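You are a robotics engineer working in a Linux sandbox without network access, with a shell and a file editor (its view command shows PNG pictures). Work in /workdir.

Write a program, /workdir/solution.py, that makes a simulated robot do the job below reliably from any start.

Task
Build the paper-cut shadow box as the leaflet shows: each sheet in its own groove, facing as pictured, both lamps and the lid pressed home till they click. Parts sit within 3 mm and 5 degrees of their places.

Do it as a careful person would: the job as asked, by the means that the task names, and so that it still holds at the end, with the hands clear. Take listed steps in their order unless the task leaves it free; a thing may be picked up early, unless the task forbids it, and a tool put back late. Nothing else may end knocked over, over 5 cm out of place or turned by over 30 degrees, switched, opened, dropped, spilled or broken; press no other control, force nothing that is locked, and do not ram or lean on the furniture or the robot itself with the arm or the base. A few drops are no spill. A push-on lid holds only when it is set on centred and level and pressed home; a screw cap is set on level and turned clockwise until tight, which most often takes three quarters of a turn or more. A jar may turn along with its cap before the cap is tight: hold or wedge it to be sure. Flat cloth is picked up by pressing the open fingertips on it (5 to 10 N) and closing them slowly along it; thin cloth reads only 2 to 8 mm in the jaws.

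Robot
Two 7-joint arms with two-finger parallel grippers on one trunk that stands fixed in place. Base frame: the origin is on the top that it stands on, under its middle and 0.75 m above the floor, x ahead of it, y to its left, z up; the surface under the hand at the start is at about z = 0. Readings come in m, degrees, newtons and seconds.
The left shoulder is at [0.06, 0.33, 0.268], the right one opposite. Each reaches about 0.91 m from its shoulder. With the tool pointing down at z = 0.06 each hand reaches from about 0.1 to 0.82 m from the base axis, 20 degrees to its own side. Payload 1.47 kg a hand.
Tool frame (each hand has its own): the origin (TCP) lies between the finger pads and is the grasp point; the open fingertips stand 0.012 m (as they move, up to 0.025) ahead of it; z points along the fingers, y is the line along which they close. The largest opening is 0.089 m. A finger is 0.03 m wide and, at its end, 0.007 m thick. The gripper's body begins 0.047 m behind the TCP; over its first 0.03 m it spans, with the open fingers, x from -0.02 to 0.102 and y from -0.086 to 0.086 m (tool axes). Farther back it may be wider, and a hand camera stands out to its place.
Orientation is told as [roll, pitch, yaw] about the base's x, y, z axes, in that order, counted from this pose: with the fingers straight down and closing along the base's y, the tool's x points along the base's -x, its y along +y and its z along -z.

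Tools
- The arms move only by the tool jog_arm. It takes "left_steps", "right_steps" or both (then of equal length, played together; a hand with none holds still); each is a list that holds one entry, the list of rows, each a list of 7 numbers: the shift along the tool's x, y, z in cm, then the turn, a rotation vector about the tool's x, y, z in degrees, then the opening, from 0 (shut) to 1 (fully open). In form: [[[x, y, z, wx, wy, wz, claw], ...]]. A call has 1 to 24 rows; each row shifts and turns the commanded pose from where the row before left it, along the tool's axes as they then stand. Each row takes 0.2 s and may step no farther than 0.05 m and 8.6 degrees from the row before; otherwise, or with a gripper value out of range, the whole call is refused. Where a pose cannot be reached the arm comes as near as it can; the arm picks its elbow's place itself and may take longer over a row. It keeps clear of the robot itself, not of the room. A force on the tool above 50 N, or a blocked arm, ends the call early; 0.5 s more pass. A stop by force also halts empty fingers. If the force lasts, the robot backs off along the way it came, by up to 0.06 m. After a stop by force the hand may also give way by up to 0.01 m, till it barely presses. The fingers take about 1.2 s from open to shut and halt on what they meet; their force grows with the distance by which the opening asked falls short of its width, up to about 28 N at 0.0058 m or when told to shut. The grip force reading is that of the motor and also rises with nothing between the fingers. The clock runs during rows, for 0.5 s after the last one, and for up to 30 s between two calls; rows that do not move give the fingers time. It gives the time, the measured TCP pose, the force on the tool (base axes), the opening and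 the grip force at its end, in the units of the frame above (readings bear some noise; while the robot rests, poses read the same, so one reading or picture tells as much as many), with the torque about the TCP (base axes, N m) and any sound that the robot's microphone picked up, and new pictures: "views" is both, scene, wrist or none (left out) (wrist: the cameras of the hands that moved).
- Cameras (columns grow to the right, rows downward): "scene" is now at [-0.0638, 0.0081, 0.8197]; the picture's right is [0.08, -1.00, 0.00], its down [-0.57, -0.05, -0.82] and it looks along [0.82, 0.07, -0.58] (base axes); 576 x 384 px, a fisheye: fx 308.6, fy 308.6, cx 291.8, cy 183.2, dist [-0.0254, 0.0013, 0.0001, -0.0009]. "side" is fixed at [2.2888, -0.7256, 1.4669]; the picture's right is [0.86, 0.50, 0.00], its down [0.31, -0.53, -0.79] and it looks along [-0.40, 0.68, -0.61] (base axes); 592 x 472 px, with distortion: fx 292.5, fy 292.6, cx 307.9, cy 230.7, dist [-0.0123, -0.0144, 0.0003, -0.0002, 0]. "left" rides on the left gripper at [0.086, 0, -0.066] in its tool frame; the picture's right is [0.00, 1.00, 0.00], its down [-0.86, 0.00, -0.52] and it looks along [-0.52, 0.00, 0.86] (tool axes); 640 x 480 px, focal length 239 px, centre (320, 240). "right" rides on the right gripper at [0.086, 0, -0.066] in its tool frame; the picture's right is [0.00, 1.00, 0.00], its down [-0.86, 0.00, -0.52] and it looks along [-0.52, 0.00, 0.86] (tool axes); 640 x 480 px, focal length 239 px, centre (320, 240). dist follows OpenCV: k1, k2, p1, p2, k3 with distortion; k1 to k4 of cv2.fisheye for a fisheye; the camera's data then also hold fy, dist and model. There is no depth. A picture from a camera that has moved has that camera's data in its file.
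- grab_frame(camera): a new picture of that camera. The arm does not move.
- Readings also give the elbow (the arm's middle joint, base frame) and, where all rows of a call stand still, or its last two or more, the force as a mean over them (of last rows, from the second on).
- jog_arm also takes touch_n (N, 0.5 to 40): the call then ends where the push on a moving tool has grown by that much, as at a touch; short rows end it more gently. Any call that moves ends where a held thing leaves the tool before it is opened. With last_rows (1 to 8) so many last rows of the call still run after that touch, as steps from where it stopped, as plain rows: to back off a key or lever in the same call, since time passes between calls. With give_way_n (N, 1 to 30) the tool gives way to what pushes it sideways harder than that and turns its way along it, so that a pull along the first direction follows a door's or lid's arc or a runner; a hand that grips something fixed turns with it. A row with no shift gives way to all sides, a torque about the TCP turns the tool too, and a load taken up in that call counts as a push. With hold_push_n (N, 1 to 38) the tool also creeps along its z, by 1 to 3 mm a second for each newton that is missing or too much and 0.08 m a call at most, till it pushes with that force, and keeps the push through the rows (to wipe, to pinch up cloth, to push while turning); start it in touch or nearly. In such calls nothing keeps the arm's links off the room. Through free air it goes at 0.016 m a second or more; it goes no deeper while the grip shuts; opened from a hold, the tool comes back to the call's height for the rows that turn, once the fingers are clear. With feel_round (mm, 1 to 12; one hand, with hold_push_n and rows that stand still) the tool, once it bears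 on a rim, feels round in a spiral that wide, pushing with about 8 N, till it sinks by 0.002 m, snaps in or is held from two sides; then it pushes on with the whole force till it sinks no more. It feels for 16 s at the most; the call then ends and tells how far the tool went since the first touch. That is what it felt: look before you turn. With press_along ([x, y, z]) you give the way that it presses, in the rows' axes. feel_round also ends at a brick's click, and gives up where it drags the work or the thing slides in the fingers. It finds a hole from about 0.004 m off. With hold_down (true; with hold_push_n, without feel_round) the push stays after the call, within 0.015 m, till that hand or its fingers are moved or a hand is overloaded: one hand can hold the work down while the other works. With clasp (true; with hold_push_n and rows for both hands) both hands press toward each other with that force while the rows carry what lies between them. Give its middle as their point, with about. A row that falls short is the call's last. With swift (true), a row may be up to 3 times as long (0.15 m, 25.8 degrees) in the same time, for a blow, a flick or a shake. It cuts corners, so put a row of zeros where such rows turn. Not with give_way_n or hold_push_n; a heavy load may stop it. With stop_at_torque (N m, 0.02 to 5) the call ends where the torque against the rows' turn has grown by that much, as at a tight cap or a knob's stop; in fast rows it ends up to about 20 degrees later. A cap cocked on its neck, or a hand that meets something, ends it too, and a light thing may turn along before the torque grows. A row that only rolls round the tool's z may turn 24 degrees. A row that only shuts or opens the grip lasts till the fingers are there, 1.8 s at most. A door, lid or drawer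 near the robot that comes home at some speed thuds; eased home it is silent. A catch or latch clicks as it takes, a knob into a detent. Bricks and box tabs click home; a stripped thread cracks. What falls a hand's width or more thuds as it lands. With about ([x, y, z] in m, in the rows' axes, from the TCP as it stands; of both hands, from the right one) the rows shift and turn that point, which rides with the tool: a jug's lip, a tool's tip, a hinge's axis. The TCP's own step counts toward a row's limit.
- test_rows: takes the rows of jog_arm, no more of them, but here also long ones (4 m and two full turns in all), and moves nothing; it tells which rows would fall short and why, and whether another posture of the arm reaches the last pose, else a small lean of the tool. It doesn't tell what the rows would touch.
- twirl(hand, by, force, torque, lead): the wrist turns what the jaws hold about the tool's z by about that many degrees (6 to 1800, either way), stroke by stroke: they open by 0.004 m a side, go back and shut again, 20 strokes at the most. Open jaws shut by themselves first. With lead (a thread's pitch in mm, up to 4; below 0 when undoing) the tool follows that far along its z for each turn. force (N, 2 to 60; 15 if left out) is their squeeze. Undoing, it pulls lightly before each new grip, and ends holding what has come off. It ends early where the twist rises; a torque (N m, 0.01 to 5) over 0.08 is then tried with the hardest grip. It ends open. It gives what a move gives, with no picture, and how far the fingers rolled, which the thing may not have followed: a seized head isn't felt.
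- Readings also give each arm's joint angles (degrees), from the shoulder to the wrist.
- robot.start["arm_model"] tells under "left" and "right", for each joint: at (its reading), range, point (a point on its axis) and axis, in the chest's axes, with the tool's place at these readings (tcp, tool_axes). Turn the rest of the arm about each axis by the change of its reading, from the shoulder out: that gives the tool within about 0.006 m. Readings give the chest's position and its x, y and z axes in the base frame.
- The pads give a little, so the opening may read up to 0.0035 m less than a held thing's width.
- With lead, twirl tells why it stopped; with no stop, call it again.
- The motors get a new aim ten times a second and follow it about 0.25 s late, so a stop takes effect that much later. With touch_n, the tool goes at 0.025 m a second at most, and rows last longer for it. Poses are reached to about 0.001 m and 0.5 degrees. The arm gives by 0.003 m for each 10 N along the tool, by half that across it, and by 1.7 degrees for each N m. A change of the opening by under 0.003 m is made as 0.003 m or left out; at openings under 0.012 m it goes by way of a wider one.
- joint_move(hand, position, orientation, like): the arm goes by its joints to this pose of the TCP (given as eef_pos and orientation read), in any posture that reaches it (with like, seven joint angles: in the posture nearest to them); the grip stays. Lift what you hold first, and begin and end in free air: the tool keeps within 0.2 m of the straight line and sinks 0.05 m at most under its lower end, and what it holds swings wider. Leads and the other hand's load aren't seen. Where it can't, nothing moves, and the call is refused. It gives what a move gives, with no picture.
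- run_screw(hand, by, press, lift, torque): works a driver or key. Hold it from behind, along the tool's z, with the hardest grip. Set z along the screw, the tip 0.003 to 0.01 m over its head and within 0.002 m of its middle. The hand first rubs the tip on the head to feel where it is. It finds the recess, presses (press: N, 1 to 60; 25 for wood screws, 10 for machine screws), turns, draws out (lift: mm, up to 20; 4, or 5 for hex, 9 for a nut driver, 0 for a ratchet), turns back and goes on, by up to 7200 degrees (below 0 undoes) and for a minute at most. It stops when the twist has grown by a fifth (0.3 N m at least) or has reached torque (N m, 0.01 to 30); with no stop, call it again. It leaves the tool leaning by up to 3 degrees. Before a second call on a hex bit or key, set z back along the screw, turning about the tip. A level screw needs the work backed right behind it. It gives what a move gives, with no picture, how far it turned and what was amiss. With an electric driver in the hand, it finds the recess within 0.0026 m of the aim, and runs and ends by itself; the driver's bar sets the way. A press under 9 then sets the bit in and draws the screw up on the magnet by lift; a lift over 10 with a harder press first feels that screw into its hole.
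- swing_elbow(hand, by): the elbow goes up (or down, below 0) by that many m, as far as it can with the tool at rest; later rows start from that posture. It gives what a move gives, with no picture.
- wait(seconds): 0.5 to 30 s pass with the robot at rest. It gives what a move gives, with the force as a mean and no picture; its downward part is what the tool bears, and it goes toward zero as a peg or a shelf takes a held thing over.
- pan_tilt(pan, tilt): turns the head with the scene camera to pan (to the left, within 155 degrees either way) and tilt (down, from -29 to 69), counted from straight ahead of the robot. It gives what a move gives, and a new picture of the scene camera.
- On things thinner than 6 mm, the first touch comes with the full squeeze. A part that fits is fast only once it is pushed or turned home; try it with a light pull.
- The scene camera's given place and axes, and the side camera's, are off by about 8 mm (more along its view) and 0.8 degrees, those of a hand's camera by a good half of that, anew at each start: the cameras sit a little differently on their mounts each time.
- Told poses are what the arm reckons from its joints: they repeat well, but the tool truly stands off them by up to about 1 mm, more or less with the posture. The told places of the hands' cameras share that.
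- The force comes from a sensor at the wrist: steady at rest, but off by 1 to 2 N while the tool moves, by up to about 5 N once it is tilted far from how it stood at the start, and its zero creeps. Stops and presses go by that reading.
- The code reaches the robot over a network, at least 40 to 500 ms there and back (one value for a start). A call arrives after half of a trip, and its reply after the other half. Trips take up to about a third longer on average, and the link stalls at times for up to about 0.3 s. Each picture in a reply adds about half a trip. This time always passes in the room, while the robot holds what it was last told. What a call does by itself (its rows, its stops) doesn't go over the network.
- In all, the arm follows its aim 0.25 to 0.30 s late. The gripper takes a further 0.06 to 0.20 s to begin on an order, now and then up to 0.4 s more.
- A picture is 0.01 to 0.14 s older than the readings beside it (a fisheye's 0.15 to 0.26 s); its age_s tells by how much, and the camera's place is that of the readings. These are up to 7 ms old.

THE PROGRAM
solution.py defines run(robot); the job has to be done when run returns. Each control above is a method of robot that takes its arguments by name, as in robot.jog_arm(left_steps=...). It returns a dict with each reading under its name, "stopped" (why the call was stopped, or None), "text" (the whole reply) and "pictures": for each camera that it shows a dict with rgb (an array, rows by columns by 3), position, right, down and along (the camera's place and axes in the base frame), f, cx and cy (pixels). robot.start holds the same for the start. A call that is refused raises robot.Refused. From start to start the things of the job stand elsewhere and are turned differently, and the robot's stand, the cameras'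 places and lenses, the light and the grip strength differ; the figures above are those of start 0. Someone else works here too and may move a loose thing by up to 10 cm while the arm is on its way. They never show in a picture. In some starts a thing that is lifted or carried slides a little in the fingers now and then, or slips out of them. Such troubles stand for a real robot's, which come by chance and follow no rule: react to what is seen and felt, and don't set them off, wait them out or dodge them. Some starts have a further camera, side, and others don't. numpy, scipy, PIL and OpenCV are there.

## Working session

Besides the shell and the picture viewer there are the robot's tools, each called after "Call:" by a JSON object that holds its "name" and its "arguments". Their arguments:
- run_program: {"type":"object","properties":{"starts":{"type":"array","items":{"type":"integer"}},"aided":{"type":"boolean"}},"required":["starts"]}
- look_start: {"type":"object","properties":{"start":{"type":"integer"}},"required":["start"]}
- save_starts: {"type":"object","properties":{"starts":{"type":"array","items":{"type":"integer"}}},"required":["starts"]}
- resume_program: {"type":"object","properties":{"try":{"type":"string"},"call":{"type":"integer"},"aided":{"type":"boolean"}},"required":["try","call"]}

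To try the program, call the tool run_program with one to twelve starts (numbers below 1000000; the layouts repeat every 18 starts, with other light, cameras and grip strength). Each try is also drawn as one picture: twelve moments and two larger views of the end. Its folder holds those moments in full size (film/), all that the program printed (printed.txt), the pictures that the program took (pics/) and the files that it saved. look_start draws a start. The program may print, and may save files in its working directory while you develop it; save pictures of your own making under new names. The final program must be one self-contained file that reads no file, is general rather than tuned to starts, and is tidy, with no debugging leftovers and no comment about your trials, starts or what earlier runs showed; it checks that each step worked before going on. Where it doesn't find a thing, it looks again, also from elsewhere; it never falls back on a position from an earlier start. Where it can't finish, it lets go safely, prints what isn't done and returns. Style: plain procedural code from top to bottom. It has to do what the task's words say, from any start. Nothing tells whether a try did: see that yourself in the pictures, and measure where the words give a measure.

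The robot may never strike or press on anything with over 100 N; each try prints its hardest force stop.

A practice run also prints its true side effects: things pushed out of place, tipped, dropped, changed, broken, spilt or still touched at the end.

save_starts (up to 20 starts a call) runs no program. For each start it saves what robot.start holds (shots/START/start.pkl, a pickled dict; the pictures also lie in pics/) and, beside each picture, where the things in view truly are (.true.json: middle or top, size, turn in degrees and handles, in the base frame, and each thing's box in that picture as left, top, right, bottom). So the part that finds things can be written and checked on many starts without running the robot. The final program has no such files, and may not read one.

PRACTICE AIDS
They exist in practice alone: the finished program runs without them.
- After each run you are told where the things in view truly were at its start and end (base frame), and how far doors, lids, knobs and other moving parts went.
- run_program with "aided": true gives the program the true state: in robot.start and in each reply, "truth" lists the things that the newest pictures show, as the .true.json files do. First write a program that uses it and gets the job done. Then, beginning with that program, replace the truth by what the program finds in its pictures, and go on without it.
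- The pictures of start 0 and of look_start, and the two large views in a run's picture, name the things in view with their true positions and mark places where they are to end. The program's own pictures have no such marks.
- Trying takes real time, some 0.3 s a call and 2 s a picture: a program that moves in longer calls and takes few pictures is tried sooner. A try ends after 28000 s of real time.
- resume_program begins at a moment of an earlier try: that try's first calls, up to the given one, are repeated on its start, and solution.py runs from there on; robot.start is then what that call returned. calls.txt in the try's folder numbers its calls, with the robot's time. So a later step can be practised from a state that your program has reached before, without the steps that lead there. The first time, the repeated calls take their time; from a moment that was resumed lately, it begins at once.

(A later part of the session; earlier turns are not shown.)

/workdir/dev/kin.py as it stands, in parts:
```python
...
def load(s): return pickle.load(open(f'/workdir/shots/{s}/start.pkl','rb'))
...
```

```bash
cd /workdir; cat dev/base.py; for i in 3 4 5 6 8; do echo "--- t$i"; cat dev/t$i.py; done; ls runs/*/ | head -150
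```

```text
import numpy as np, pickle, cv2
from scipy.spatial.transform import Rotation as Rot
R0=np.diag([-1.,1,-1])
np.set_printoptions(precision=4,suppress=True,linewidth=200)
def rot(rpy): return Rot.from_euler('xyz',rpy,degrees=True).as_matrix()@R0
def rpy_of(R): return Rot.from_matrix(R@R0).as_euler('xyz',degrees=True)
def about(a,deg): return Rot.from_rotvec(np.array(a,float)*np.radians(deg)).as_matrix()
def tool(yaw,lean=0,side=0): return rot([0,0,yaw])@about([0,1,0],lean)@about([1,0,0],side)
S={}
def init(robot):
    S['robot']=robot; S['r']=robot.start; S['n']=0
    S['claw']={h:min(1,robot.start[h+'_opening']/0.0887) for h in('left','right')}
    S['cmd']={h:pose(h) for h in('left','right')}
def pose(h):
    r=S['r']; return np.array(r[h+'_eef_pos']),rot(r[h+'_orientation'])
def rows_to(p0,Ra,p1,Rb,claw,step=0.04,turn=8):
    rv=Rot.from_matrix(Ra.T@Rb).as_rotvec()
    n=int(max(1,np.ceil(np.linalg.norm(p1-p0)/step),np.ceil(np.degrees(np.linalg.norm(rv))/turn)))
    rows=[];R=Ra
    for i in range(n):
        rows.append([*(R.T@(p1-p0)/n*100),*np.degrees(rv/n),claw])
        R=R@Rot.from_rotvec(rv/n).as_matrix()
    return [[float(x) for x in r] for r in rows]
def extra():
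    return [l for l in S['r']['text'].split('\n') if not l.startswith(('left_','right_','clock','chest','head','left joints','right joints'))]
def brief(h,tag=''):
    r=S['r']; p,R=pose(h); pc,Rc=S['cmd'][h]
    print(tag,'t',r['clock'],r[h+'_eef_pos'],'err',np.round((p-pc)*1000,1),np.round(Rot.from_matrix(R@Rc.T).as_rotvec(degrees=True),1),'F',r[h+'_ft_force'],'T',r[h+'_wrist_torque'],'op',r[h+'_opening'],r[h+'_grasp_force'],'q',np.round(r[h+'_joint angles']).astype(int),[e[:50] for e in extra()] or '')
def go(h,p,R=None,claw=None,step=0.04,rest=2,**kw):
    p0,Ra=S['cmd'][h]
    if claw is not None: S['claw'][h]=claw
    Rb=Ra if R is None else R
    p=p0 if p is None else np.array(p,float)
    rows=rows_to(p0,Ra,p,Rb,S['claw'][h],step)+[[0,0,0,0,0,0,S['claw'][h]]]*rest
    S['cmd'][h]=(p,Rb)
    for i in range(0,len(rows),24):
        S['r']=S['robot'].jog_arm(**{h+'_steps':[rows[i:i+24]]},**kw)
        if S['r']['stopped']: break
    brief(h,f'go {h[0]}')
    if S['r']['stopped']: S['cmd'][h]=pose(h)
    return S['r']
def jm(h,p,R,like=None):
    kw={} if like is None else {'like':[float(x) for x in like]}
    S['r']=S['robot'].joint_move(hand=h,position=[float(x) for x in p],orientation=[float(x) for x in rpy_of(R)],**kw)
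    S['cmd'][h]=(np.array(p,float),R); brief(h,f'jm {h[0]}')
def wait(h,t=0.5):
    S['r']=S['robot'].wait(seconds=t); brief(h,'wait')
def snap(h,name):
    r=S['robot'].grab_frame(camera=h)
    pic=r['pictures'][h]
    pickle.dump({'pic':pic,'r':{k:v for k,v in S['r'].items() if k!='pictures'},'truth':r.get('truth')},open(f'x_{name}.pkl','wb'))
    cv2.imwrite(f'x_{name}.png',pic['rgb'][:,:,::-1])
    return r
--- t3
def tr(r,*names):
    for t in r.get('truth') or []:
        if any(n in t['name'] for n in names): print('   T',t['name'],t['centre'],t['yaw'],t['tilt'],t['foot_top_z'])
def run(robot):
    init(robot)
    a=np.radians(3.3); F=np.array([0.5106,0.0511,0.]); n=np.array([np.cos(a),np.sin(a),0]);w=np.array([-n[1],n[0],0]);z=np.array([0,0,1.])
    K=np.array([0.5144,-0.1895,0])
    R=tool(-86.7,25); 
    go('right',[0.45,-0.30,0.33],tool(-40),rest=0,claw=0.25); go('right',[0.45,-0.25,0.25],R,rest=0)
    RL=tool(-10,25); go('left',F-0.17*n+0.13*w+0.30*z-RL@np.array([0.086,0,-0.0664]),RL)
    def tcp(top): return top-0.03*w-0.011*z-0.025*R[:,2]
    for k,(name,slot) in enumerate([('white',0),('orange',3),('purple',5)]):
        T=K+(slot-3)*0.045*n+0.122*z
        go('right',tcp(T)+0.04*z,claw=0.22); snap('right',f's{k}a')
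        go('right',tcp(T),step=0.02); 
        go('right',None,claw=0,rest=4); snap('right',f's{k}b')
        go('right',tcp(T)+0.14*z); tr(snap('right',f's{k}c'),name)
        G=F+(-0.020+0.013*k)*n+0.134*z
        go('right',tcp(G)+0.128*z); go('right',tcp(G)+0.120*z); snap('right',f's{k}d'); tr(snap('left',f's{k}dL'),name,'frame')
        go('right',tcp(G)+0.1*z,step=0.004,touch_n=2.5)
        if S['r']['stopped']: return
        go('right',tcp(G)-0.003*z,step=0.005,touch_n=4); snap('right',f's{k}e'); tr(snap('left',f's{k}eL'),name,'frame')
        go('right',None,claw=0.07,rest=3); snap('right',f's{k}f')
        go('right',tcp(G)+0.05*z,step=0.02); snap('right',f's{k}g'); tr(snap('left',f's{k}gL'),name,'frame')
    go('right',F-0.25*w+0.2*z,tool(-86.7,80))
    D=np.array([0.5472,0.2888,0]); RL=tool(93.3); go('left',D+0.25*z,RL,claw=0.6); go('left',D+0.1*z); snap('left','d0')
    go('left',D+0.053*z,step=0.005,touch_n=4); go('left',None,claw=0,rest=6); snap('left','d1')
    go('left',D+0.33*z); go('left',F+0.33*z); snap('left','d2'); tr(snap('right','d2R'),'lid')
    go('left',F+0.2*z); snap('left','d3'); tr(snap('right','d3R'),'lid')
    go('left',F+0.15*z,step=0.003,touch_n=4); snap('left','d4'); tr(snap('right','d4R'),'lid','frame')
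    for f in (8,14,20,26,32,38):
        go('left',None,rest=8,hold_push_n=f,give_way_n=2)
        if 'heard' in S['r']['text']: break
    tr(snap('right','d5R'),'lid','frame')
    S['cmd']['left']=pose('left'); go('left',pose('left')[0]+0.004*z,step=0.002); go('left',None,claw=0.6,rest=4); go('left',F+0.25*z);  tr(snap('right','d6R'),'lid','frame')
--- t4
def run(robot):
    global brief
    init(robot); brief=lambda *a:None
    a=np.radians(3.3); F=np.array([0.5106,0.0511,0.]); n=np.array([np.cos(a),np.sin(a),0]);w=np.array([-n[1],n[0],0]);z=np.array([0,0,1.])
    K=np.array([0.5144,-0.1895,0])
    R=tool(-86.7,25); 
    if robot.start['right_joint angles'][6]>0: jm('right',[0.45,-0.30,0.33],R,like=[42,-19,-40,131,14,64,-96])
    go('right',[0.45,-0.30,0.33],R,rest=0,claw=0.25); go('right',[0.45,-0.25,0.25],R,rest=0)
    go('left',[0.45,0.33,0.33])
    def rel(name):
        for t in S['r'].get('truth') or []:
            if name in t['name']:
                d=(np.array(t['centre'])-pose('right')[0])*1000
                return f"({d@w:.0f},{d[2]:.0f},{t['tilt']},{S['r']['right_ft_force'][2]})"
    for k,(name,slot,off,dep) in enumerate([('white',0,-0.03,.011),('orange',3,0,.011),('purple',5,0,.018),('gold',4,-0.03,.018)]):
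        def tcp(top): return top+off*w-dep*z-0.025*R[:,2]
        T=K+(slot-3)*0.045*n+0.122*z; out=[]
        go('right',tcp(T)+0.04*z,claw=0.22); snap('right',f's{k}a')
        go('right',tcp(T),step=0.02); 
        go('right',None,claw=0,rest=4); out.append(rel(name))
        go('right',tcp(T)+0.14*z); out.append(rel(name))
        G=F+(-0.020+0.013*k)*n+0.134*z
        for i in range(2):
            go('right',tcp(G)+0.128*z); out.append(rel(name))
            go('right',tcp(T)+0.14*z); out.append(rel(name))
        snap('right',f's{k}b')
        go('right',tcp(T)+0.05*z); out.append(rel(name)); go('right',tcp(T),step=0.005,touch_n=4); out.append(rel(name))
        go('right',None,claw=0.2,rest=3); go('right',tcp(T)+0.05*z)
        print(name,S['r']['clock'],*out)
--- t5
def tr(r,*names):
    for t in r.get('truth') or []:
        if any(n in t['name'] for n in names): print('   T',t['name'][:6],t['centre'],t['yaw'],t['tilt'],t['foot_top_z'])
def run(robot):
    global brief
    init(robot); b=brief; brief=lambda *a:None
    a=np.radians(3.3); F=np.array([0.5103,0.0511,0.]); n=np.array([np.cos(a),np.sin(a),0]);w=np.array([-n[1],n[0],0]);z=np.array([0,0,1.])
    K=np.array([0.5141,-0.1895,0])
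    R=tool(-86.7,25); 
    go('right',[0.45,-0.30,0.33],tool(-40),rest=0,claw=0.25); go('right',[0.45,-0.25,0.25],R,rest=0)
    RL=tool(3,-30); go('left',[0.4,0.1,0.38],RL); go('left',F-0.23*n+0.32*z-RL@np.array([0.086,0,-0.0664]),RL)
    def tcp(top): return top-0.012*z-0.025*R[:,2]
    for k,(name,slot) in enumerate([('white',0),('orange',3),('purple',5),('green',1),('blue',6),('black',2),('gold',4)]):
        T=K+(slot-3)*0.045*n+0.122*z
        go('right',tcp(T)+0.06*z,claw=0.22); snap('right',f's{k}a')
        go('right',tcp(T),step=0.02); 
        go('right',None,claw=0,rest=4); snap('right',f's{k}b')
        go('right',tcp(T)+0.14*z)
        G=F+(-0.020+0.013*k)*n+0.134*z
        go('right',tcp(G)+0.128*z); go('right',tcp(G)+0.120*z); snap('right',f's{k}d'); tr(snap('left',f's{k}dL'),name)
        go('right',tcp(G)+0.1*z,step=0.004,touch_n=2.5); b('right',name)
        if S['r']['stopped']: return
        go('right',tcp(G)-0.003*z,step=0.005,touch_n=4); b('right'); snap('right',f's{k}e')
        go('right',None,claw=0.07,rest=3); b('right'); snap('right',f's{k}f')
        go('right',tcp(G)+0.05*z,step=0.02); tr(snap('right',f's{k}g'),name,'frame')
    snap('left','done'); brief=b
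    go('right',F-0.25*w+0.2*z); go('right',F-0.25*w+0.2*z,tool(-86.7,80))
    go('left',[0.4,0.2,0.35],tool(3))
    D=np.array([0.5472,0.2888,0]); RL=tool(93.3); go('left',D+0.25*z,RL,claw=0.6); go('left',D+0.1*z); snap('left','d0')
    go('left',D+0.053*z,step=0.005,touch_n=4); go('left',None,claw=0,rest=6); snap('left','d1')
    go('left',D+0.33*z); go('left',F+0.33*z); snap('left','d2'); tr(snap('right','d2R'),'lid')
    go('left',F+0.2*z); snap('left','d3'); tr(snap('right','d3R'),'lid')
    go('left',F+0.15*z,step=0.003,touch_n=4); snap('left','d4'); tr(snap('right','d4R'),'lid','frame')
    for f in (8,14,20,26,32,38):
        go('left',None,rest=8,hold_push_n=f,give_way_n=2)
        if 'heard' in S['r']['text']: break
    tr(snap('right','d5R'),'lid','frame')
    S['cmd']['left']=pose('left'); go('left',pose('left')[0]+0.004*z,step=0.002); go('left',None,claw=0.6,rest=4); go('left',F+0.25*z);  tr(snap('right','d6R'),'lid','frame')
--- t6
def tr(r,*names):
    for t in r.get('truth') or []:
        if any(n in t['name'] for n in names): print('   T',t['name'][:6],t['centre'],t['yaw'],t['tilt'],t['foot_top_z'])
def run(robot):
    global brief
    init(robot); b=brief; brief=lambda *a:None
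    a=np.radians(3.3); F=np.array([0.5103,0.0511,0.]); n=np.array([np.cos(a),np.sin(a),0]);w=np.array([-n[1],n[0],0]);z=np.array([0,0,1.])
    R=tool(-86.7,25); 
    go('right',[0.45,-0.30,0.33],tool(-40),rest=0); go('right',[0.45,-0.25,0.3],R,rest=0)
    go("right",[0.5,-0.22,0.22],tool(-86.7,25)); go("right",[0.5,-0.2,0.2],tool(-86.7,70)); b("right")
    D=np.array([0.5472,0.2888,0]); RL=tool(93.3); go('left',D+0.25*z,RL,claw=0.6); go('left',D+0.1*z); snap('left','d0')
    brief=b
    go('left',D+0.053*z,step=0.005,touch_n=4); go('left',None,claw=0,rest=6); snap('left','d1')
    go("left",D+0.3*z); go("left",F+0.3*z); go("left",F+0.3*z,tool(93.3,60)); snap("right","d1R"); go("left",F+0.3*z,RL); snap('left','d2'); tr(snap('right','d2R'),'lid')
    go('left',F+0.2*z); snap('left','d3'); tr(snap('right','d3R'),'lid')
    go('left',F+0.15*z,step=0.003,touch_n=4); snap('left','d4'); tr(snap('right','d4R'),'lid','frame')
    for f in (8,14,20,26,32,38):
        go('left',None,rest=8,hold_push_n=f,give_way_n=2)
        if 'heard' in S['r']['text']: break
    tr(snap('right','d5R'),'lid','frame')
    S['cmd']['left']=pose('left'); go('left',pose('left')[0]+0.004*z,step=0.002); go('left',None,claw=0.6,rest=4); go('left',F+0.25*z);  tr(snap('right','d6R'),'lid','frame')
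--- t8
def run(robot):
    init(robot)
    go('right',[0.45,-0.33,0.35])
    R=tool(-4,35)
    go('left',[0.45,0.1,0.36],tool(-4,0)); go('left',[0.42,0.0,0.36],tool(-4,50))
    R=tool(-4,75)
    for k,c in enumerate([(0.315,-0.16,0.20),(0.32,-0.07,0.20),(0.325,0.03,0.20),(0.33,0.13,0.20),(0.31,0.13,0.26)]):
        go('left',np.array(c)+[0.04,0,0.06]-R@np.array([0.086,0,-0.0664]),R); snap('left',f'f{k}')
runs/002_start4/:
calls.txt
film
film.png
pics
printed.txt
solution.py
x_a.pkl
x_a.png
x_f0.pkl
x_f0.png
x_f1.pkl
x_f1.png
x_f2.pkl
x_f2.png
x_f3.pkl
x_f3.png
x_f4.pkl
x_f4.png
x_f5.pkl
x_f5.png
x_f6.pkl
x_f6.png
x_lamps.pkl
x_lamps.png
x_leaf0.pkl
x_leaf0.png
x_leaf1.pkl
x_leaf1.png
x_leaf2.pkl
x_leaf2.png
x_lid.pkl
x_lid.png
x_r0.pkl
x_r0.png
x_r1.pkl
x_r1.png
x_r2.pkl
x_r2.png
x_r3.pkl
x_r3.png

runs/003_start9/:
calls.txt
film
film.png
pics
printed.txt
solution.py
x_L00.pkl
x_L00.png
x_L01.pkl
x_L01.png
x_L02.pkl
x_L02.png
x_L03.pkl
x_L03.png
x_L04.pkl
x_L04.png
x_L05.pkl
x_L05.png
x_L06.pkl
x_L06.png
x_L07.pkl
x_L07.png
x_L08.pkl
x_L08.png
x_L09.pkl
x_L09.png
x_L10.pkl
x_L10.png
x_L11.pkl
x_L11.png
x_L12.pkl
x_L12.png
x_L13.pkl
x_L13.png
x_L14.pkl
x_L14.png
x_R00.pkl
x_R00.png
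x_R01.pkl
x_R01.png
x_R02.pkl
x_R02.png
x_R03.pkl
x_R03.png
x_R04.pkl
x_R04.png
x_R05.pkl
x_R05.png
x_R06.pkl
x_R06.png
x_R07.pkl
x_R07.png
x_lamp0.pkl
x_lamp0.png
x_lamp1.pkl
x_lamp1.png
x_lid0.pkl
x_lid0.png

runs/005_start9/:
calls.txt
film
film.png
pics
printed.txt
solution.py
x_l0a.pkl
x_l0a.png
x_l0b.pkl
x_l0b.png
x_l0c.pkl
x_l0c.png
x_l0d.pkl
x_l0d.png
x_l0e.pkl
x_l0e.png
x_l0eR.pkl
x_l0eR.png
x_l0f.pkl
x_l0f.png
x_l0g.pkl
x_l0g.png
x_l0h.pkl
x_l0h.png
x_l0i.pkl
x_l0i.png
x_l1a.pkl
x_l1a.png
x_l1b.pkl
x_l1b.png
x_l1c.pkl
x_l1c.png
x_l1d.pkl
x_l1d.png
x_l1e.pkl
x_l1e.png
x_l1eR.pkl
x_l1eR.png
x_l1f.pkl
x_l1f.png
x_l1g.pkl
x_l1g.png
x_l1h.pkl
x_l1h.png
x_l1i.pkl
x_l1i.png
```

View /workdir/start0/pics/000_scene.png

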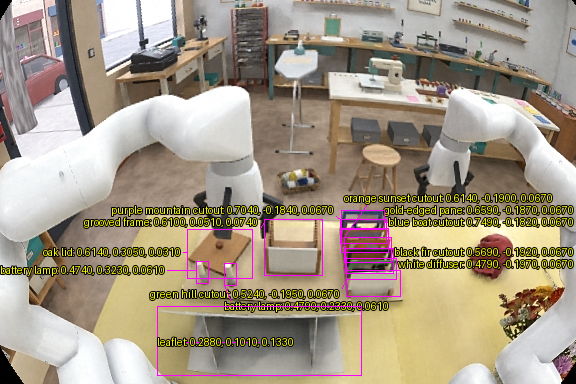

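```bash
cd /workdir; cat dev/mont.py; ls runs/009_start27 | tr '\n' ' '; python dev/mont.py view/a.png 3 1 runs/009_start27/x_s{1,4}{a,d,dL}.png; python dev/mont.py view/b.png 3 1 runs/005_start9/x_l0{a,c,d,e,eR,g}.png; cat dev/t2.py; cat runs/005_start9/solution.py | sed -n '50,200p'
```

```text
import sys,cv2,numpy as np
# usage: mont.py out cols scale files...
out=sys.argv[1];cols=int(sys.argv[2]);sc=float(sys.argv[3]);ims=[]
for f in sys.argv[4:]:
    im=cv2.imread(f); im=cv2.resize(im,None,fx=sc,fy=sc,interpolation=cv2.INTER_CUBIC if sc>1 else cv2.INTER_AREA)
    cv2.putText(im,f.split('/')[-1][:-4],(5,20),0,.6,(0,0,255),2); ims.append(im)
H=max(i.shape[0] for i in ims);W=max(i.shape[1] for i in ims)
ims=[cv2.copyMakeBorder(i,0,H-i.shape[0],0,W-i.shape[1],cv2.BORDER_CONSTANT) for i in ims]
while len(ims)%cols: ims.append(np.zeros_like(ims[0]))
cv2.imwrite(out,np.vstack([np.hstack(ims[i:i+cols]) for i in range(0,len(ims),cols)]),[1,93])
calls.txt film film.png pics printed.txt solution.py x_s0a.pkl x_s0a.png x_s0b.pkl x_s0b.png x_s0d.pkl x_s0d.png x_s0dL.pkl x_s0dL.png x_s0e.pkl x_s0e.png x_s0f.pkl x_s0f.png x_s0g.pkl x_s0g.png x_s1a.pkl x_s1a.png x_s1b.pkl x_s1b.png x_s1d.pkl x_s1d.png x_s1dL.pkl x_s1dL.png x_s1e.pkl x_s1e.png x_s1f.pkl x_s1f.png x_s1g.pkl x_s1g.png x_s2a.pkl x_s2a.png x_s2b.pkl x_s2b.png x_s2d.pkl x_s2d.png x_s2dL.pkl x_s2dL.png x_s2e.pkl x_s2e.png x_s2f.pkl x_s2f.png x_s2g.pkl x_s2g.png x_s3a.pkl x_s3a.png x_s3b.pkl x_s3b.png x_s3d.pkl x_s3d.png x_s3dL.pkl x_s3dL.png x_s3e.pkl x_s3e.png x_s3f.pkl x_s3f.png x_s3g.pkl x_s3g.png x_s4a.pkl x_s4a.png x_s4b.pkl x_s4b.png x_s4d.pkl x_s4d.png x_s4dL.pkl x_s4dL.png x_s4e.pkl x_s4e.png x_s4f.pkl x_s4f.png x_s4g.pkl x_s4g.png x_s5a.pkl x_s5a.png x_s5b.pkl x_s5b.png x_s5d.pkl x_s5d.png x_s5dL.pkl x_s5dL.png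 def tr(r,*names):
    for t in r.get('truth') or []:
        if any(n in t['name'] for n in names): print('   T',t['name'],t['centre'],t['yaw'],t['tilt'],t['foot_top_z'])
def run(robot):
    init(robot); S['claw']['left']=0
    for f in (5,10,15,20,25,30,35,38):
        r=go('left',None,rest=10,hold_push_n=f); print([k for k in r if not k.startswith(('left','right'))] if f==5 else '', r.get('sound'))
    tr(snap('left','a'),'lamp')
    S['cmd']['left']=pose('left')
    go('left',pose('left')[0]+[0,0,0.001]); tr(snap('left','b'),'lamp','frame')
    go('left',pose('left')[0]+[0,0,0.01],step=0.002,touch_n=3); tr(snap('left','c'),'lamp','frame')
    pic=r['pictures'][h]
    pickle.dump({'pic':pic,'r':{k:v for k,v in S['r'].items() if k!='pictures'},'truth':r.get('truth')},open(f'x_{name}.pkl','wb'))
    cv2.imwrite(f'x_{name}.png',pic['rgb'][:,:,::-1])
    return r
def tr(r,*names):
    for t in r.get('truth') or []:
        if any(n in t['name'] for n in names): print('   T',t['name'],t['centre'],t['yaw'],t['tilt'],t['foot_top_z'])
def run(robot):
    init(robot)
    a=np.radians(3.3); F=np.array([0.5106,0.0511,0.]); n=np.array([np.cos(a),np.sin(a),0]);w=np.array([-n[1],n[0],0]);z=np.array([0,0,1.])
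    go('right',[0.45,-0.30,0.33],tool(-40),rest=0); go('right',[0.45,-0.25,0.25],tool(-86.7,40),rest=0)
    go('left',[0.45,0.2,0.3],tool(93),rest=0); R=tool(183.3); go('left',[0.42,0.25,0.25],R,claw=0.55)
    for k,(L,s) in enumerate([(np.array([0.380,0.23355,0]),-1),(np.array([0.3748,0.3236,0]),1)]):
        go('left',L+0.15*z,claw=0.55); tr(snap('left',f'l{k}a'),'lamp')
        go('left',L+0.098*z); snap('left',f'l{k}b')
        go('left',None,claw=0.0,rest=6); snap('left',f'l{k}c')
        go('left',L+0.25*z); tr(snap('left',f'l{k}d'),'lamp')
        P=F-0.044*n+s*0.036*w
        go('left',P+0.25*z); snap('left',f'l{k}e'); tr(snap('right',f'l{k}eR'),'lamp')
        go('left',P+0.128*z); tr(snap('left',f'l{k}f'),'lamp')
        for i in range(3):
            r=go('left',P+0.100*z,step=0.002,touch_n=[3,10,30][i]); print(r['text'] if i==0 and k==0 else '')
        tr(snap('left',f'l{k}g'),'lamp')
        go('left',None,claw=0.36,rest=4); tr(snap('left',f'l{k}h'),'lamp')
        go('left',P+0.25*z); tr(snap('left',f'l{k}i'),'lamp','frame')
```

View /workdir/view/a.png

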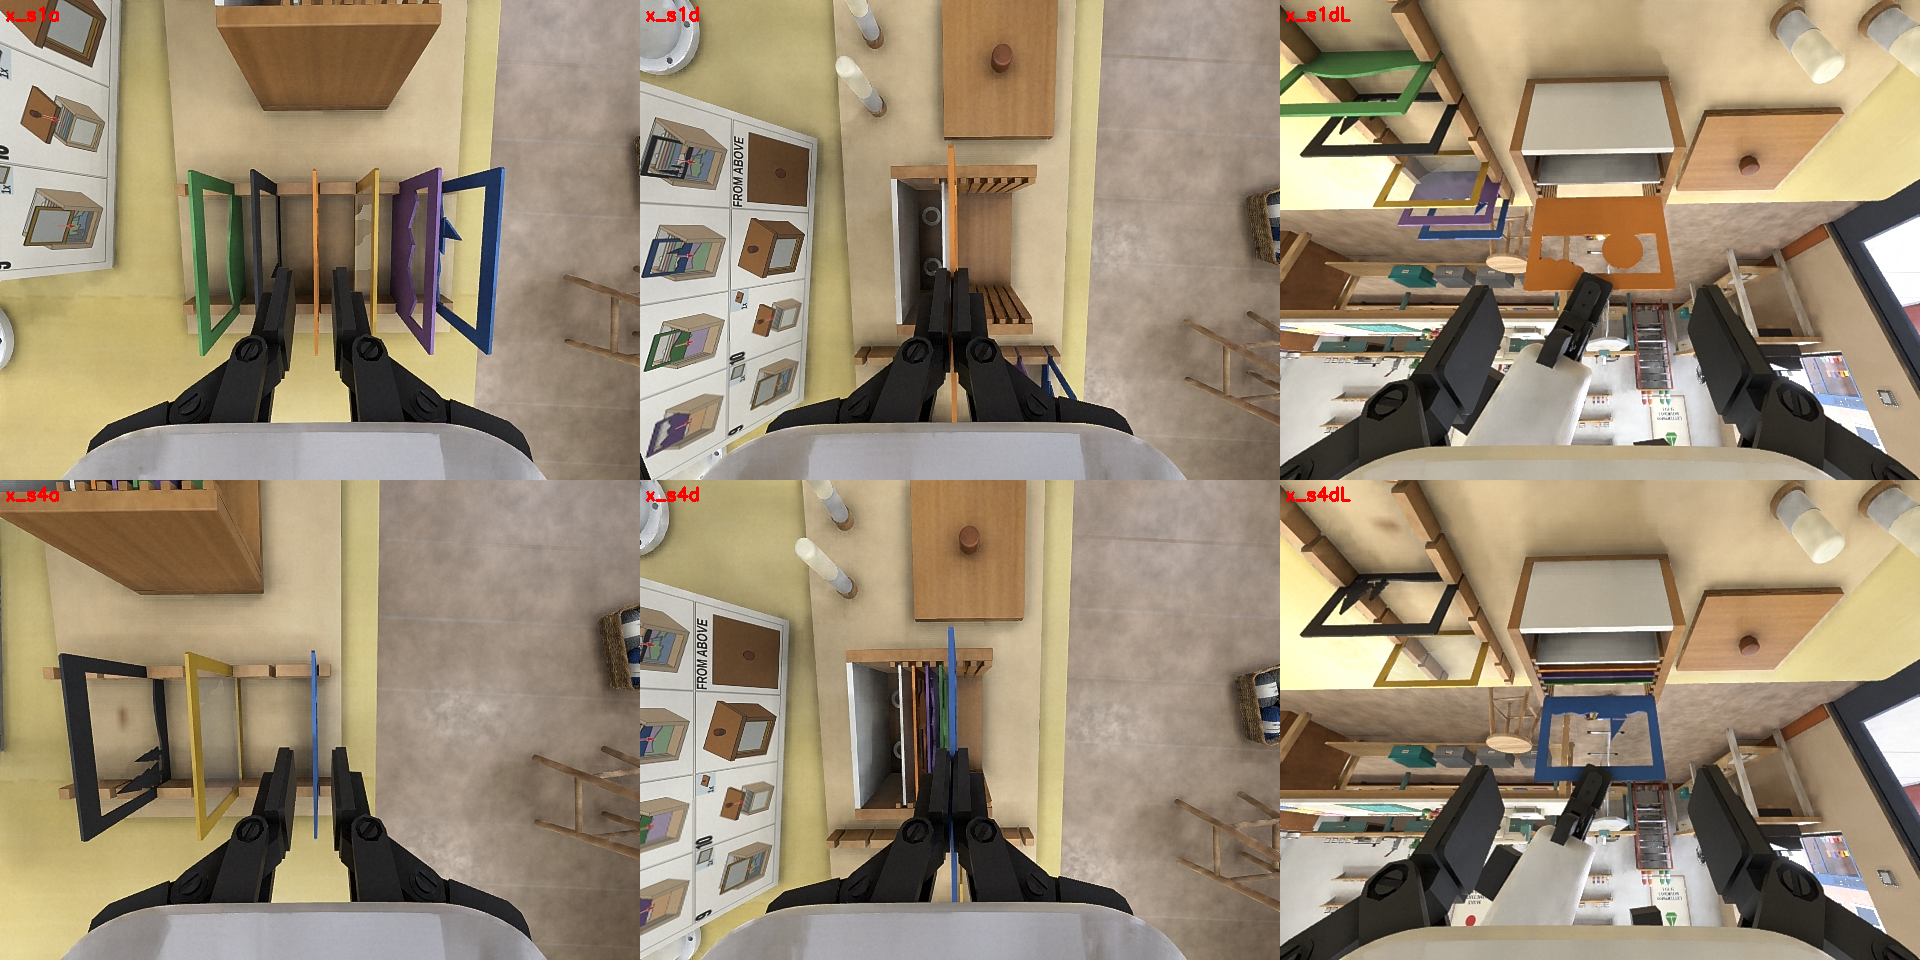

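View /workdir/view/b.png

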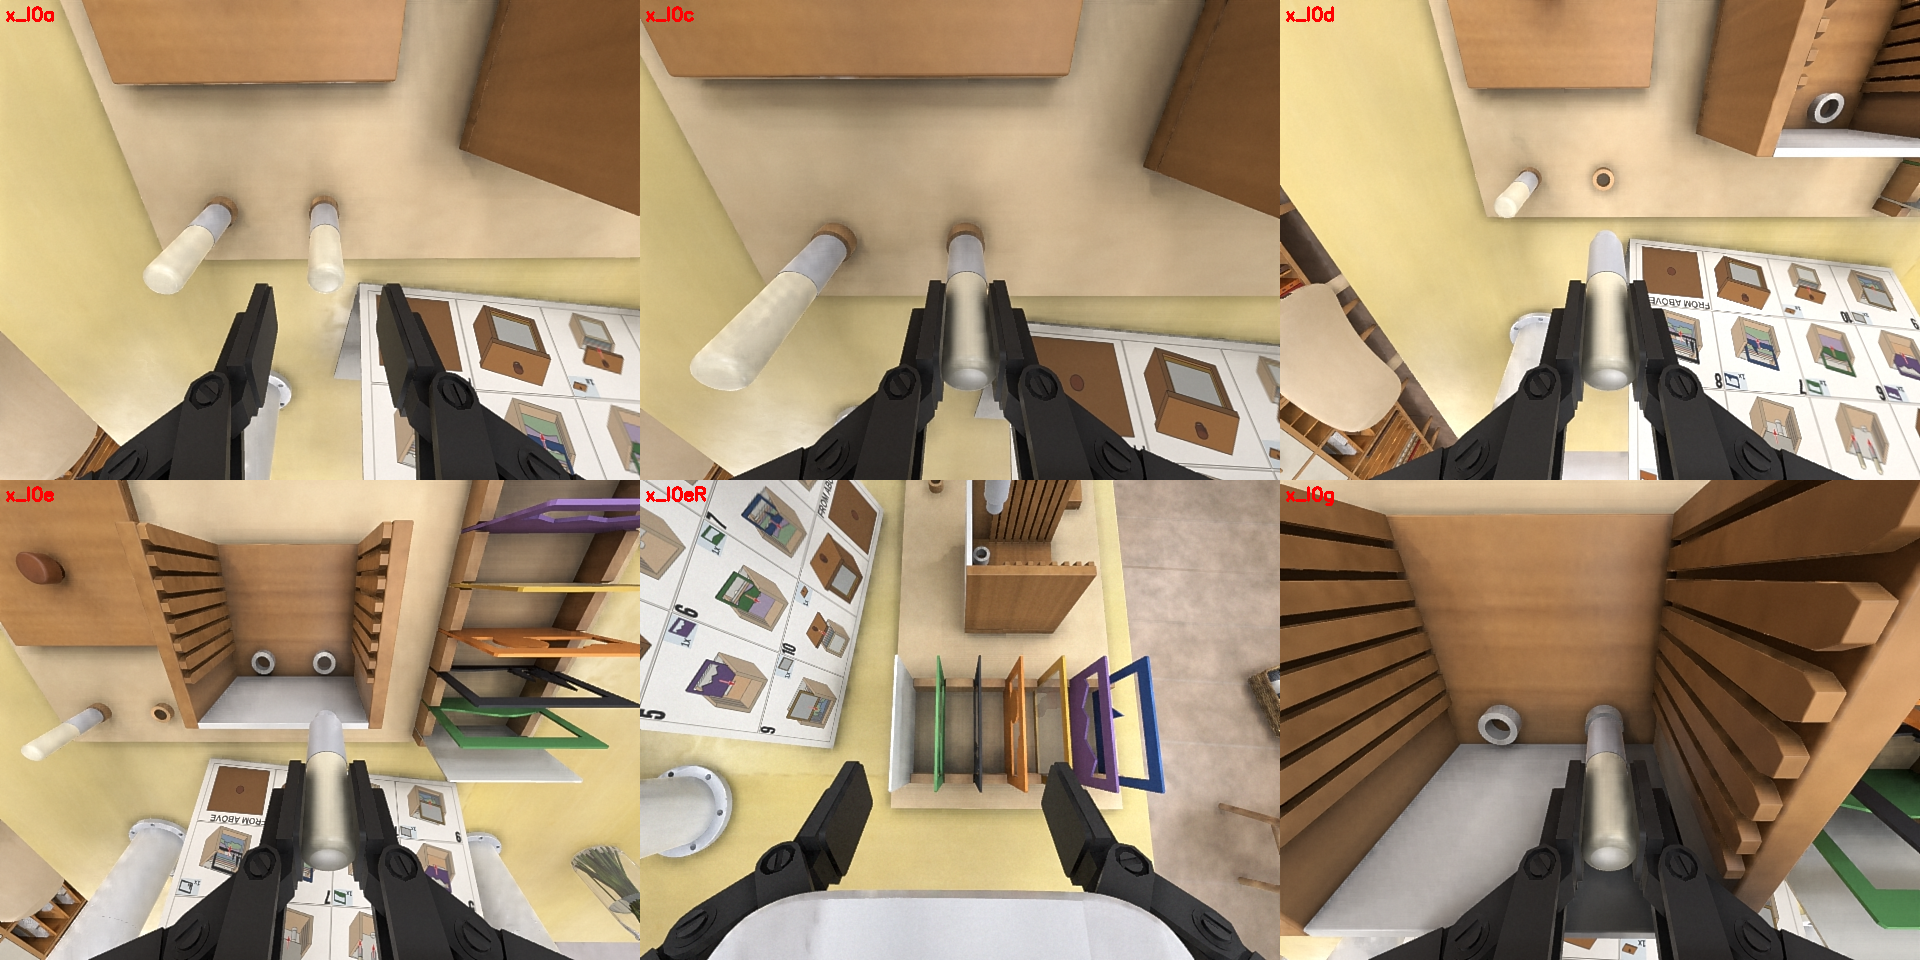

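```bash
cd /workdir; cat dev/t1.py; cat runs/007_start9/printed.txt | cut -c1-260 | head -40; cat runs/010_start27/printed.txt | cut -c1-260 | tail -28; python - <<'E'
import pickle,numpy as np
for s in range(18):
    st=pickle.load(open(f'shots/{s}/start.pkl','rb'))
    print(s,st['left_eef_pos'],st['left_orientation'][2],round(st['left_joint angles'][6]),st['right_eef_pos'],st['right_orientation'][2],round(st['right_joint angles'][6]))
print(st['arm_model']['left']['range'],st['arm_model']['right']['range'])
E
```

```text
def tr(r,*names):
    for t in r.get('truth') or []:
        if any(n in t['name'] for n in names): print('   T',t['name'],t['centre'],t['yaw'],t['tilt'],t['foot_top_z'])
def run(robot):
    init(robot)
    a=np.radians(3.3); F=np.array([0.5106,0.0511,0.]); n=np.array([np.cos(a),np.sin(a),0]);w=np.array([-n[1],n[0],0]);z=np.array([0,0,1.])
    go('right',[0.45,-0.30,0.33],tool(-40),rest=0); go('right',[0.45,-0.25,0.25],tool(-86.7,40),rest=0)
    go('left',[0.45,0.2,0.3],tool(93),rest=0); R=tool(183.3); go('left',[0.42,0.25,0.25],R,claw=0.55)
    for k,(L,s) in enumerate([(np.array([0.380,0.23355,0]),-1),(np.array([0.3748,0.3236,0]),1)]):
        go('left',L+0.15*z,claw=0.55); tr(snap('left',f'l{k}a'),'lamp')
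        go('left',L+0.098*z); snap('left',f'l{k}b')
        go('left',None,claw=0.0,rest=6); snap('left',f'l{k}c')
        go('left',L+0.25*z); tr(snap('left',f'l{k}d'),'lamp')
        P=F-0.044*n+s*0.036*w
        go('left',P+0.25*z); snap('left',f'l{k}e'); tr(snap('right',f'l{k}eR'),'lamp')
        go('left',P+0.128*z); tr(snap('left',f'l{k}f'),'lamp')
        for i in range(3):
            r=go('left',P+0.100*z,step=0.002,touch_n=[3,10,30][i]); print(r['text'] if i==0 and k==0 else '')
        tr(snap('left',f'l{k}g'),'lamp')
        go('left',None,claw=0.36,rest=4); tr(snap('left',f'l{k}h'),'lamp')
        go('left',P+0.25*z); tr(snap('left',f'l{k}i'),'lamp','frame')
go r t 1.9 [0.4504, -0.3002, 0.3298] err [ 0.4 -0.2 -0.2] [-0.1 -0.   0.2] F [-0.2, 0.0, 0.0] T [-0.02, -0.02, -0.01] op 0.022 0.0 q [  47  -22  -35  117  -13   81 -124] 
go r t 3.9 [0.4501, -0.2501, 0.2501] err [ 0.1 -0.1  0.1] [-0.1  0.1 -0.2] F [-0.8, 0.2, 0.1] T [-0.04, -0.1, -0.03] op 0.022 0.0 q [ 42 -19 -40 131  14  64 -96] 
go l t 5.8 [0.3822, 0.1624, 0.2032] err [-0.3 -0.  -0.3] [ 0.1 -0.   0.2] F [-0.1, 0.2, 0.0] T [-0.04, -0.01, 0.01] op 0.0889 0.1 q [  64    2  -40  118    6   85 -169] 
go r t 7.5 [0.3818, -0.2382, 0.1739] err [-0.2 -0.4  0.2] [-0.2 -0.  -0. ] F [-0.6, 0.4, -0.1] T [-0.05, -0.07, -0.02] op 0.0187 0.1 q [ 40 -28 -37 152  10  51 -94] 
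go r t 9.4 [0.382, -0.2378, 0.1338] err [ 0.  -0.   0.1] [-0.2 -0.  -0. ] F [-0.7, 0.3, -0.1] T [-0.04, -0.1, -0.04] op 0.0187 0.0 q [ 43 -23 -41 155  14  44 -99] 
go r t 11.6 [0.3819, -0.2378, 0.1337] err [-0.1 -0.   0. ] [-0.2 -0.  -0. ] F [-0.7, 0.2, -0.1] T [-0.03, -0.09, -0.03] op 0.0024 24.6 q [ 43 -23 -41 155  14  44 -99] 
go r t 13.7 [0.3815, -0.238, 0.2741] err [-0.5 -0.2  0.4] [-0.2 -0.  -0. ] F [-0.7, 0.3, -0.8] T [-0.03, -0.11, -0.04] op 0.0024 24.5 q [ 37 -35 -31 140   8  68 -85] 
   T white diffuser [0.379, -0.198, 0.207] 93.0 0 [0.152, 0.262]
go r t 16.4 [0.4927, 0.0097, 0.2738] err [-0.3  0.2  0.1] [-0.   0.2  0.1] F [-0.5, 0.4, -0.7] T [-0.07, -0.08, -0.03] op 0.0024 24.8 q [ 52   6 -22 108  29  59 -77] 
go r t 17.7 [0.4931, 0.0092, 0.2656] err [ 0.1 -0.3 -0.1] [-0.   0.2  0.1] F [-0.5, 0.3, -0.6] T [-0.06, -0.07, -0.02] op 0.0024 24.8 q [ 52   6 -22 109  30  58 -78] 
   T grooved frame [0.51, 0.051, 0.074] 93.0 0 [0.012, 0.136]
   T white diffuser [0.491, 0.047, 0.194] 93.0 4 [0.134, 0.254]
go r t 19.6 [0.4934, 0.0093, 0.2577] err [ 0.4 -0.2 12. ] [-0.   0.2  0.1] F [-0.5, 0.4, 0.6] T [-0.08, -0.06, -0.02] op 0.0024 24.6 q [ 51   7 -22 109  30  57 -79] ['stopped in row 4 (right hand): the force on the to']
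 t 8.2 [0.5, -0.2001, 0.2004] err [ 0.  -0.1  0.4] [-0.3 -0.1  0.1] F [0.1, -0.1, -0.2] T [0.04, 0.01, 0.0] op 0.0887 0.1 q [  24   18  -39  123   72   94 -142] 
go l t 16.9 [0.5472, 0.2887, 0.0524] err [ 0.  -0.1 -0.6] [-0.   0.1  0.1] F [0.1, 0.0, -0.2] T [-0.01, 0.0, 0.0] op 0.0528 0.1 q [ 27  21 -22 124  13  38 -91] 
go l t 19.8 [0.5473, 0.2886, 0.0524] err [ 0.1 -0.2 -0.6] [-0.1 -0.   0.1] F [0.4, 0.0, 0.2] T [0.0, -0.04, -0.02] op 0.0256 28.2 q [ 27  21 -22 124  13  38 -91] 
go l t 22.6 [0.5466, 0.2886, 0.3] err [-0.6 -0.2  0. ] [-0.1  0.1 -0. ] F [0.0, 0.0, -1.8] T [0.0, -0.01, 0.0] op 0.0256 27.2 q [ 28   2 -24 103   1  75 -82] 
go l t 25.1 [0.5105, 0.0511, 0.2998] err [ 0.2  0.  -0.2] [-0.2  0.2 -0. ] F [0.0, 0.0, -1.8] T [-0.01, 0.0, 0.0] op 0.0256 27.6 q [ 40  10  -9  93   2  77 -56] 
go l t 27.8 [0.5103, 0.0506, 0.2999] err [ 0.  -0.5 -0.1] [ 0.2  0.1 -0.1] F [0.7, 0.6, -1.1] T [0.03, 0.09, -0.09] op 0.0256 27.8 q [  29   -1  -16  123   70   62 -112] 
go l t 30.7 [0.5107, 0.0507, 0.2997] err [ 0.4 -0.4 -0.3] [ 0.1  0.  -0.1] F [-0.1, 0.1, -1.8] T [-0.02, -0.02, 0.0] op 0.0256 27.8 q [ 44  10 -13  93   2  77 -57] 
   T oak li [0.51, 0.051, 0.278] 93.0 0 [0.258, 0.298]
go l t 32.9 [0.51, 0.0512, 0.1996] err [-0.3  0.1 -0.4] [ 0.   0.  -0.1] F [-0.2, 0.1, -1.5] T [-0.02, -0.04, 0.0] op 0.0256 28.0 q [ 43  13 -12 106   3  62 -57] 
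   T oak li [0.51, 0.051, 0.178] 93.0 0 [0.158, 0.198]
go l t 36.4 [0.5108, 0.0508, 0.1701] err [ 0.5 -0.3 20.1] [ 0.   0.  -0.1] F [0.1, 0.3, -0.2] T [-0.05, 0.04, 0.0] op 0.0256 28.0 q [ 42  15 -11 108   4  57 -57] ['stopped in row 12 (left hand): the force on the to']
   T groove [0.51, 0.051, 0.074] 93.0 0 [0.012, 0.136]
   T oak li [0.51, 0.051, 0.148] 93.0 0 [0.129, 0.168]
go l t 39.4 [0.5111, 0.0509, 0.17] err [ 0.3  0.1 -0.1] [-0.1 -0.1  0. ] F [-0.3, 0.3, 5.5] T [-0.03, 0.12, 0.0] op 0.0256 28.1 q [ 42  15 -11 108   4  57 -58] 
go l t 41.9 [0.5112, 0.0508, 0.1698] err [ 0.4  0.  -0.3] [-0.3 -0.2  0. ] F [-1.7, 2.1, 13.1] T [-0.01, 0.17, 0.0] op 0.0256 28.1 q [ 42  15 -11 109   4  56 -58] 
go l t 44.4 [0.5108, 0.0512, 0.1689] err [ 0.   0.4 -1.2] [-0.4 -0.3  0. ] F [-2.1, 2.1, 18.6] T [0.03, 0.14, 0.01] op 0.0256 27.6 q [ 42  15 -11 109   4  56 -58] ['heard: snap']
   T groove [0.51, 0.051, 0.074] 93.0 0 [0.012, 0.136]
   T oak li [0.51, 0.051, 0.147] 93.0 0 [0.128, 0.167]
go l t 46.3 [0.5107, 0.0513, 0.1689] err [-0.1  0.1 -4. ] [ 0.1  0.  -0. ] F [1.4, 0.2, 12.2] T [0.01, 0.06, -0.01] op 0.0256 27.8 q [ 42  15 -11 109   4  56 -58] 
go l t 49.5 [0.5107, 0.0512, 0.1688] err [-0.1  0.  -4.1] [ 0.1  0.  -0. ] F [-0.1, 0.1, 0.1] T [-0.01, -0.03, 0.01] op 0.0536 0.1 q [ 42  15 -11 109   3  56 -58] 
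go l t 51.0 [0.5078, 0.0523, 0.2364] err [ -2.5   1.2 -13.6] [ 0.5  0.6 -0. ] F [0.0, 0.0, -0.2] T [0.0, -0.01, 0.0] op 0.0536 0.0 q [ 41  11 -10 102   2  67 -57] 
   T groove [0.51, 0.051, 0.074] 93.0 0 [0.012, 0.136]
   T oak li [0.51, 0.051, 0.147] 93.0 0 [0.128, 0.167]
0 [0.3648, 0.1397, 0.3848] -0.2 -142 [0.5495, -0.3299, 0.3575] 0.0 -154
1 [0.3615, 0.1502, 0.3855] 0.0 -139 [0.3461, -0.1836, 0.3937] 0.0 -140
2 [0.3735, 0.1172, 0.3762] 0.1 -142 [0.3309, -0.6251, 0.349] 0.1 133
3 [0.4103, 0.214, 0.3189] -0.1 -143 [0.3563, -0.5997, 0.3498] 0.0 139
4 [0.3686, 0.133, 0.3206] 0.0 -141 [0.3545, -0.1657, 0.3235] 0.0 -138
5 [0.3852, 0.0692, 0.3343] 0.1 -142 [0.3513, -0.7562, 0.3391] 0.0 120
6 [0.4255, 0.1817, 0.301] 0.0 -154 [0.5496, -0.3306, 0.3012] -0.1 -151
7 [0.3717, 0.1238, 0.3898] 0.1 -138 [0.3038, -0.6482, 0.3155] 0.0 127
8 [0.3702, 0.1274, 0.3831] 0.0 -145 [0.3286, -0.6271, 0.3927] 0.0 134
9 [0.3604, 0.1537, 0.3403] 0.0 -138 [0.3567, -0.1601, 0.3489] 0.1 -139
10 [0.3553, 0.1641, 0.3943] 0.1 -138 [0.4394, -0.6806, 0.2988] 0.1 137
11 [0.3723, 0.1214, 0.3512] 0.0 -139 [0.3858, -0.2555, 0.3015] 0.2 -139
12 [0.3693, 0.1299, 0.3266] 0.1 -137 [0.4181, -0.1985, 0.3003] 0.0 -146
13 [0.4778, 0.2639, 0.2924] 0.0 -145 [0.4339, -0.3297, 0.2926] 0.0 -159
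14 [0.3178, 0.0394, 0.3998] 0.0 -133 [0.5494, -0.3302, 0.3567] 0.0 -154
15 [0.3797, 0.0955, 0.3288] -0.1 -141 [0.3405, -0.1933, 0.3417] 0.0 -138
16 [0.3609, 0.1528, 0.3399] 0.1 -138 [0.3306, -0.6252, 0.3449] -0.2 131
17 [0.3648, 0.1423, 0.3169] 0.0 -140 [0.5501, -0.3302, 0.3183] 0.0 -160
[[-175.0, 175.0], [-116.0, 118.0], [-175.0, 175.0], [-3.0, 181.0], [-175.0, 175.0], [-95.0, 178.0], [-175.0, 175.0]] [[-175.0, 175.0], [-116.0, 118.0], [-175.0, 175.0], [-3.0, 181.0], [-175.0, 175.0], [-95.0, 178.0], [-175.0, 175.0]]
```

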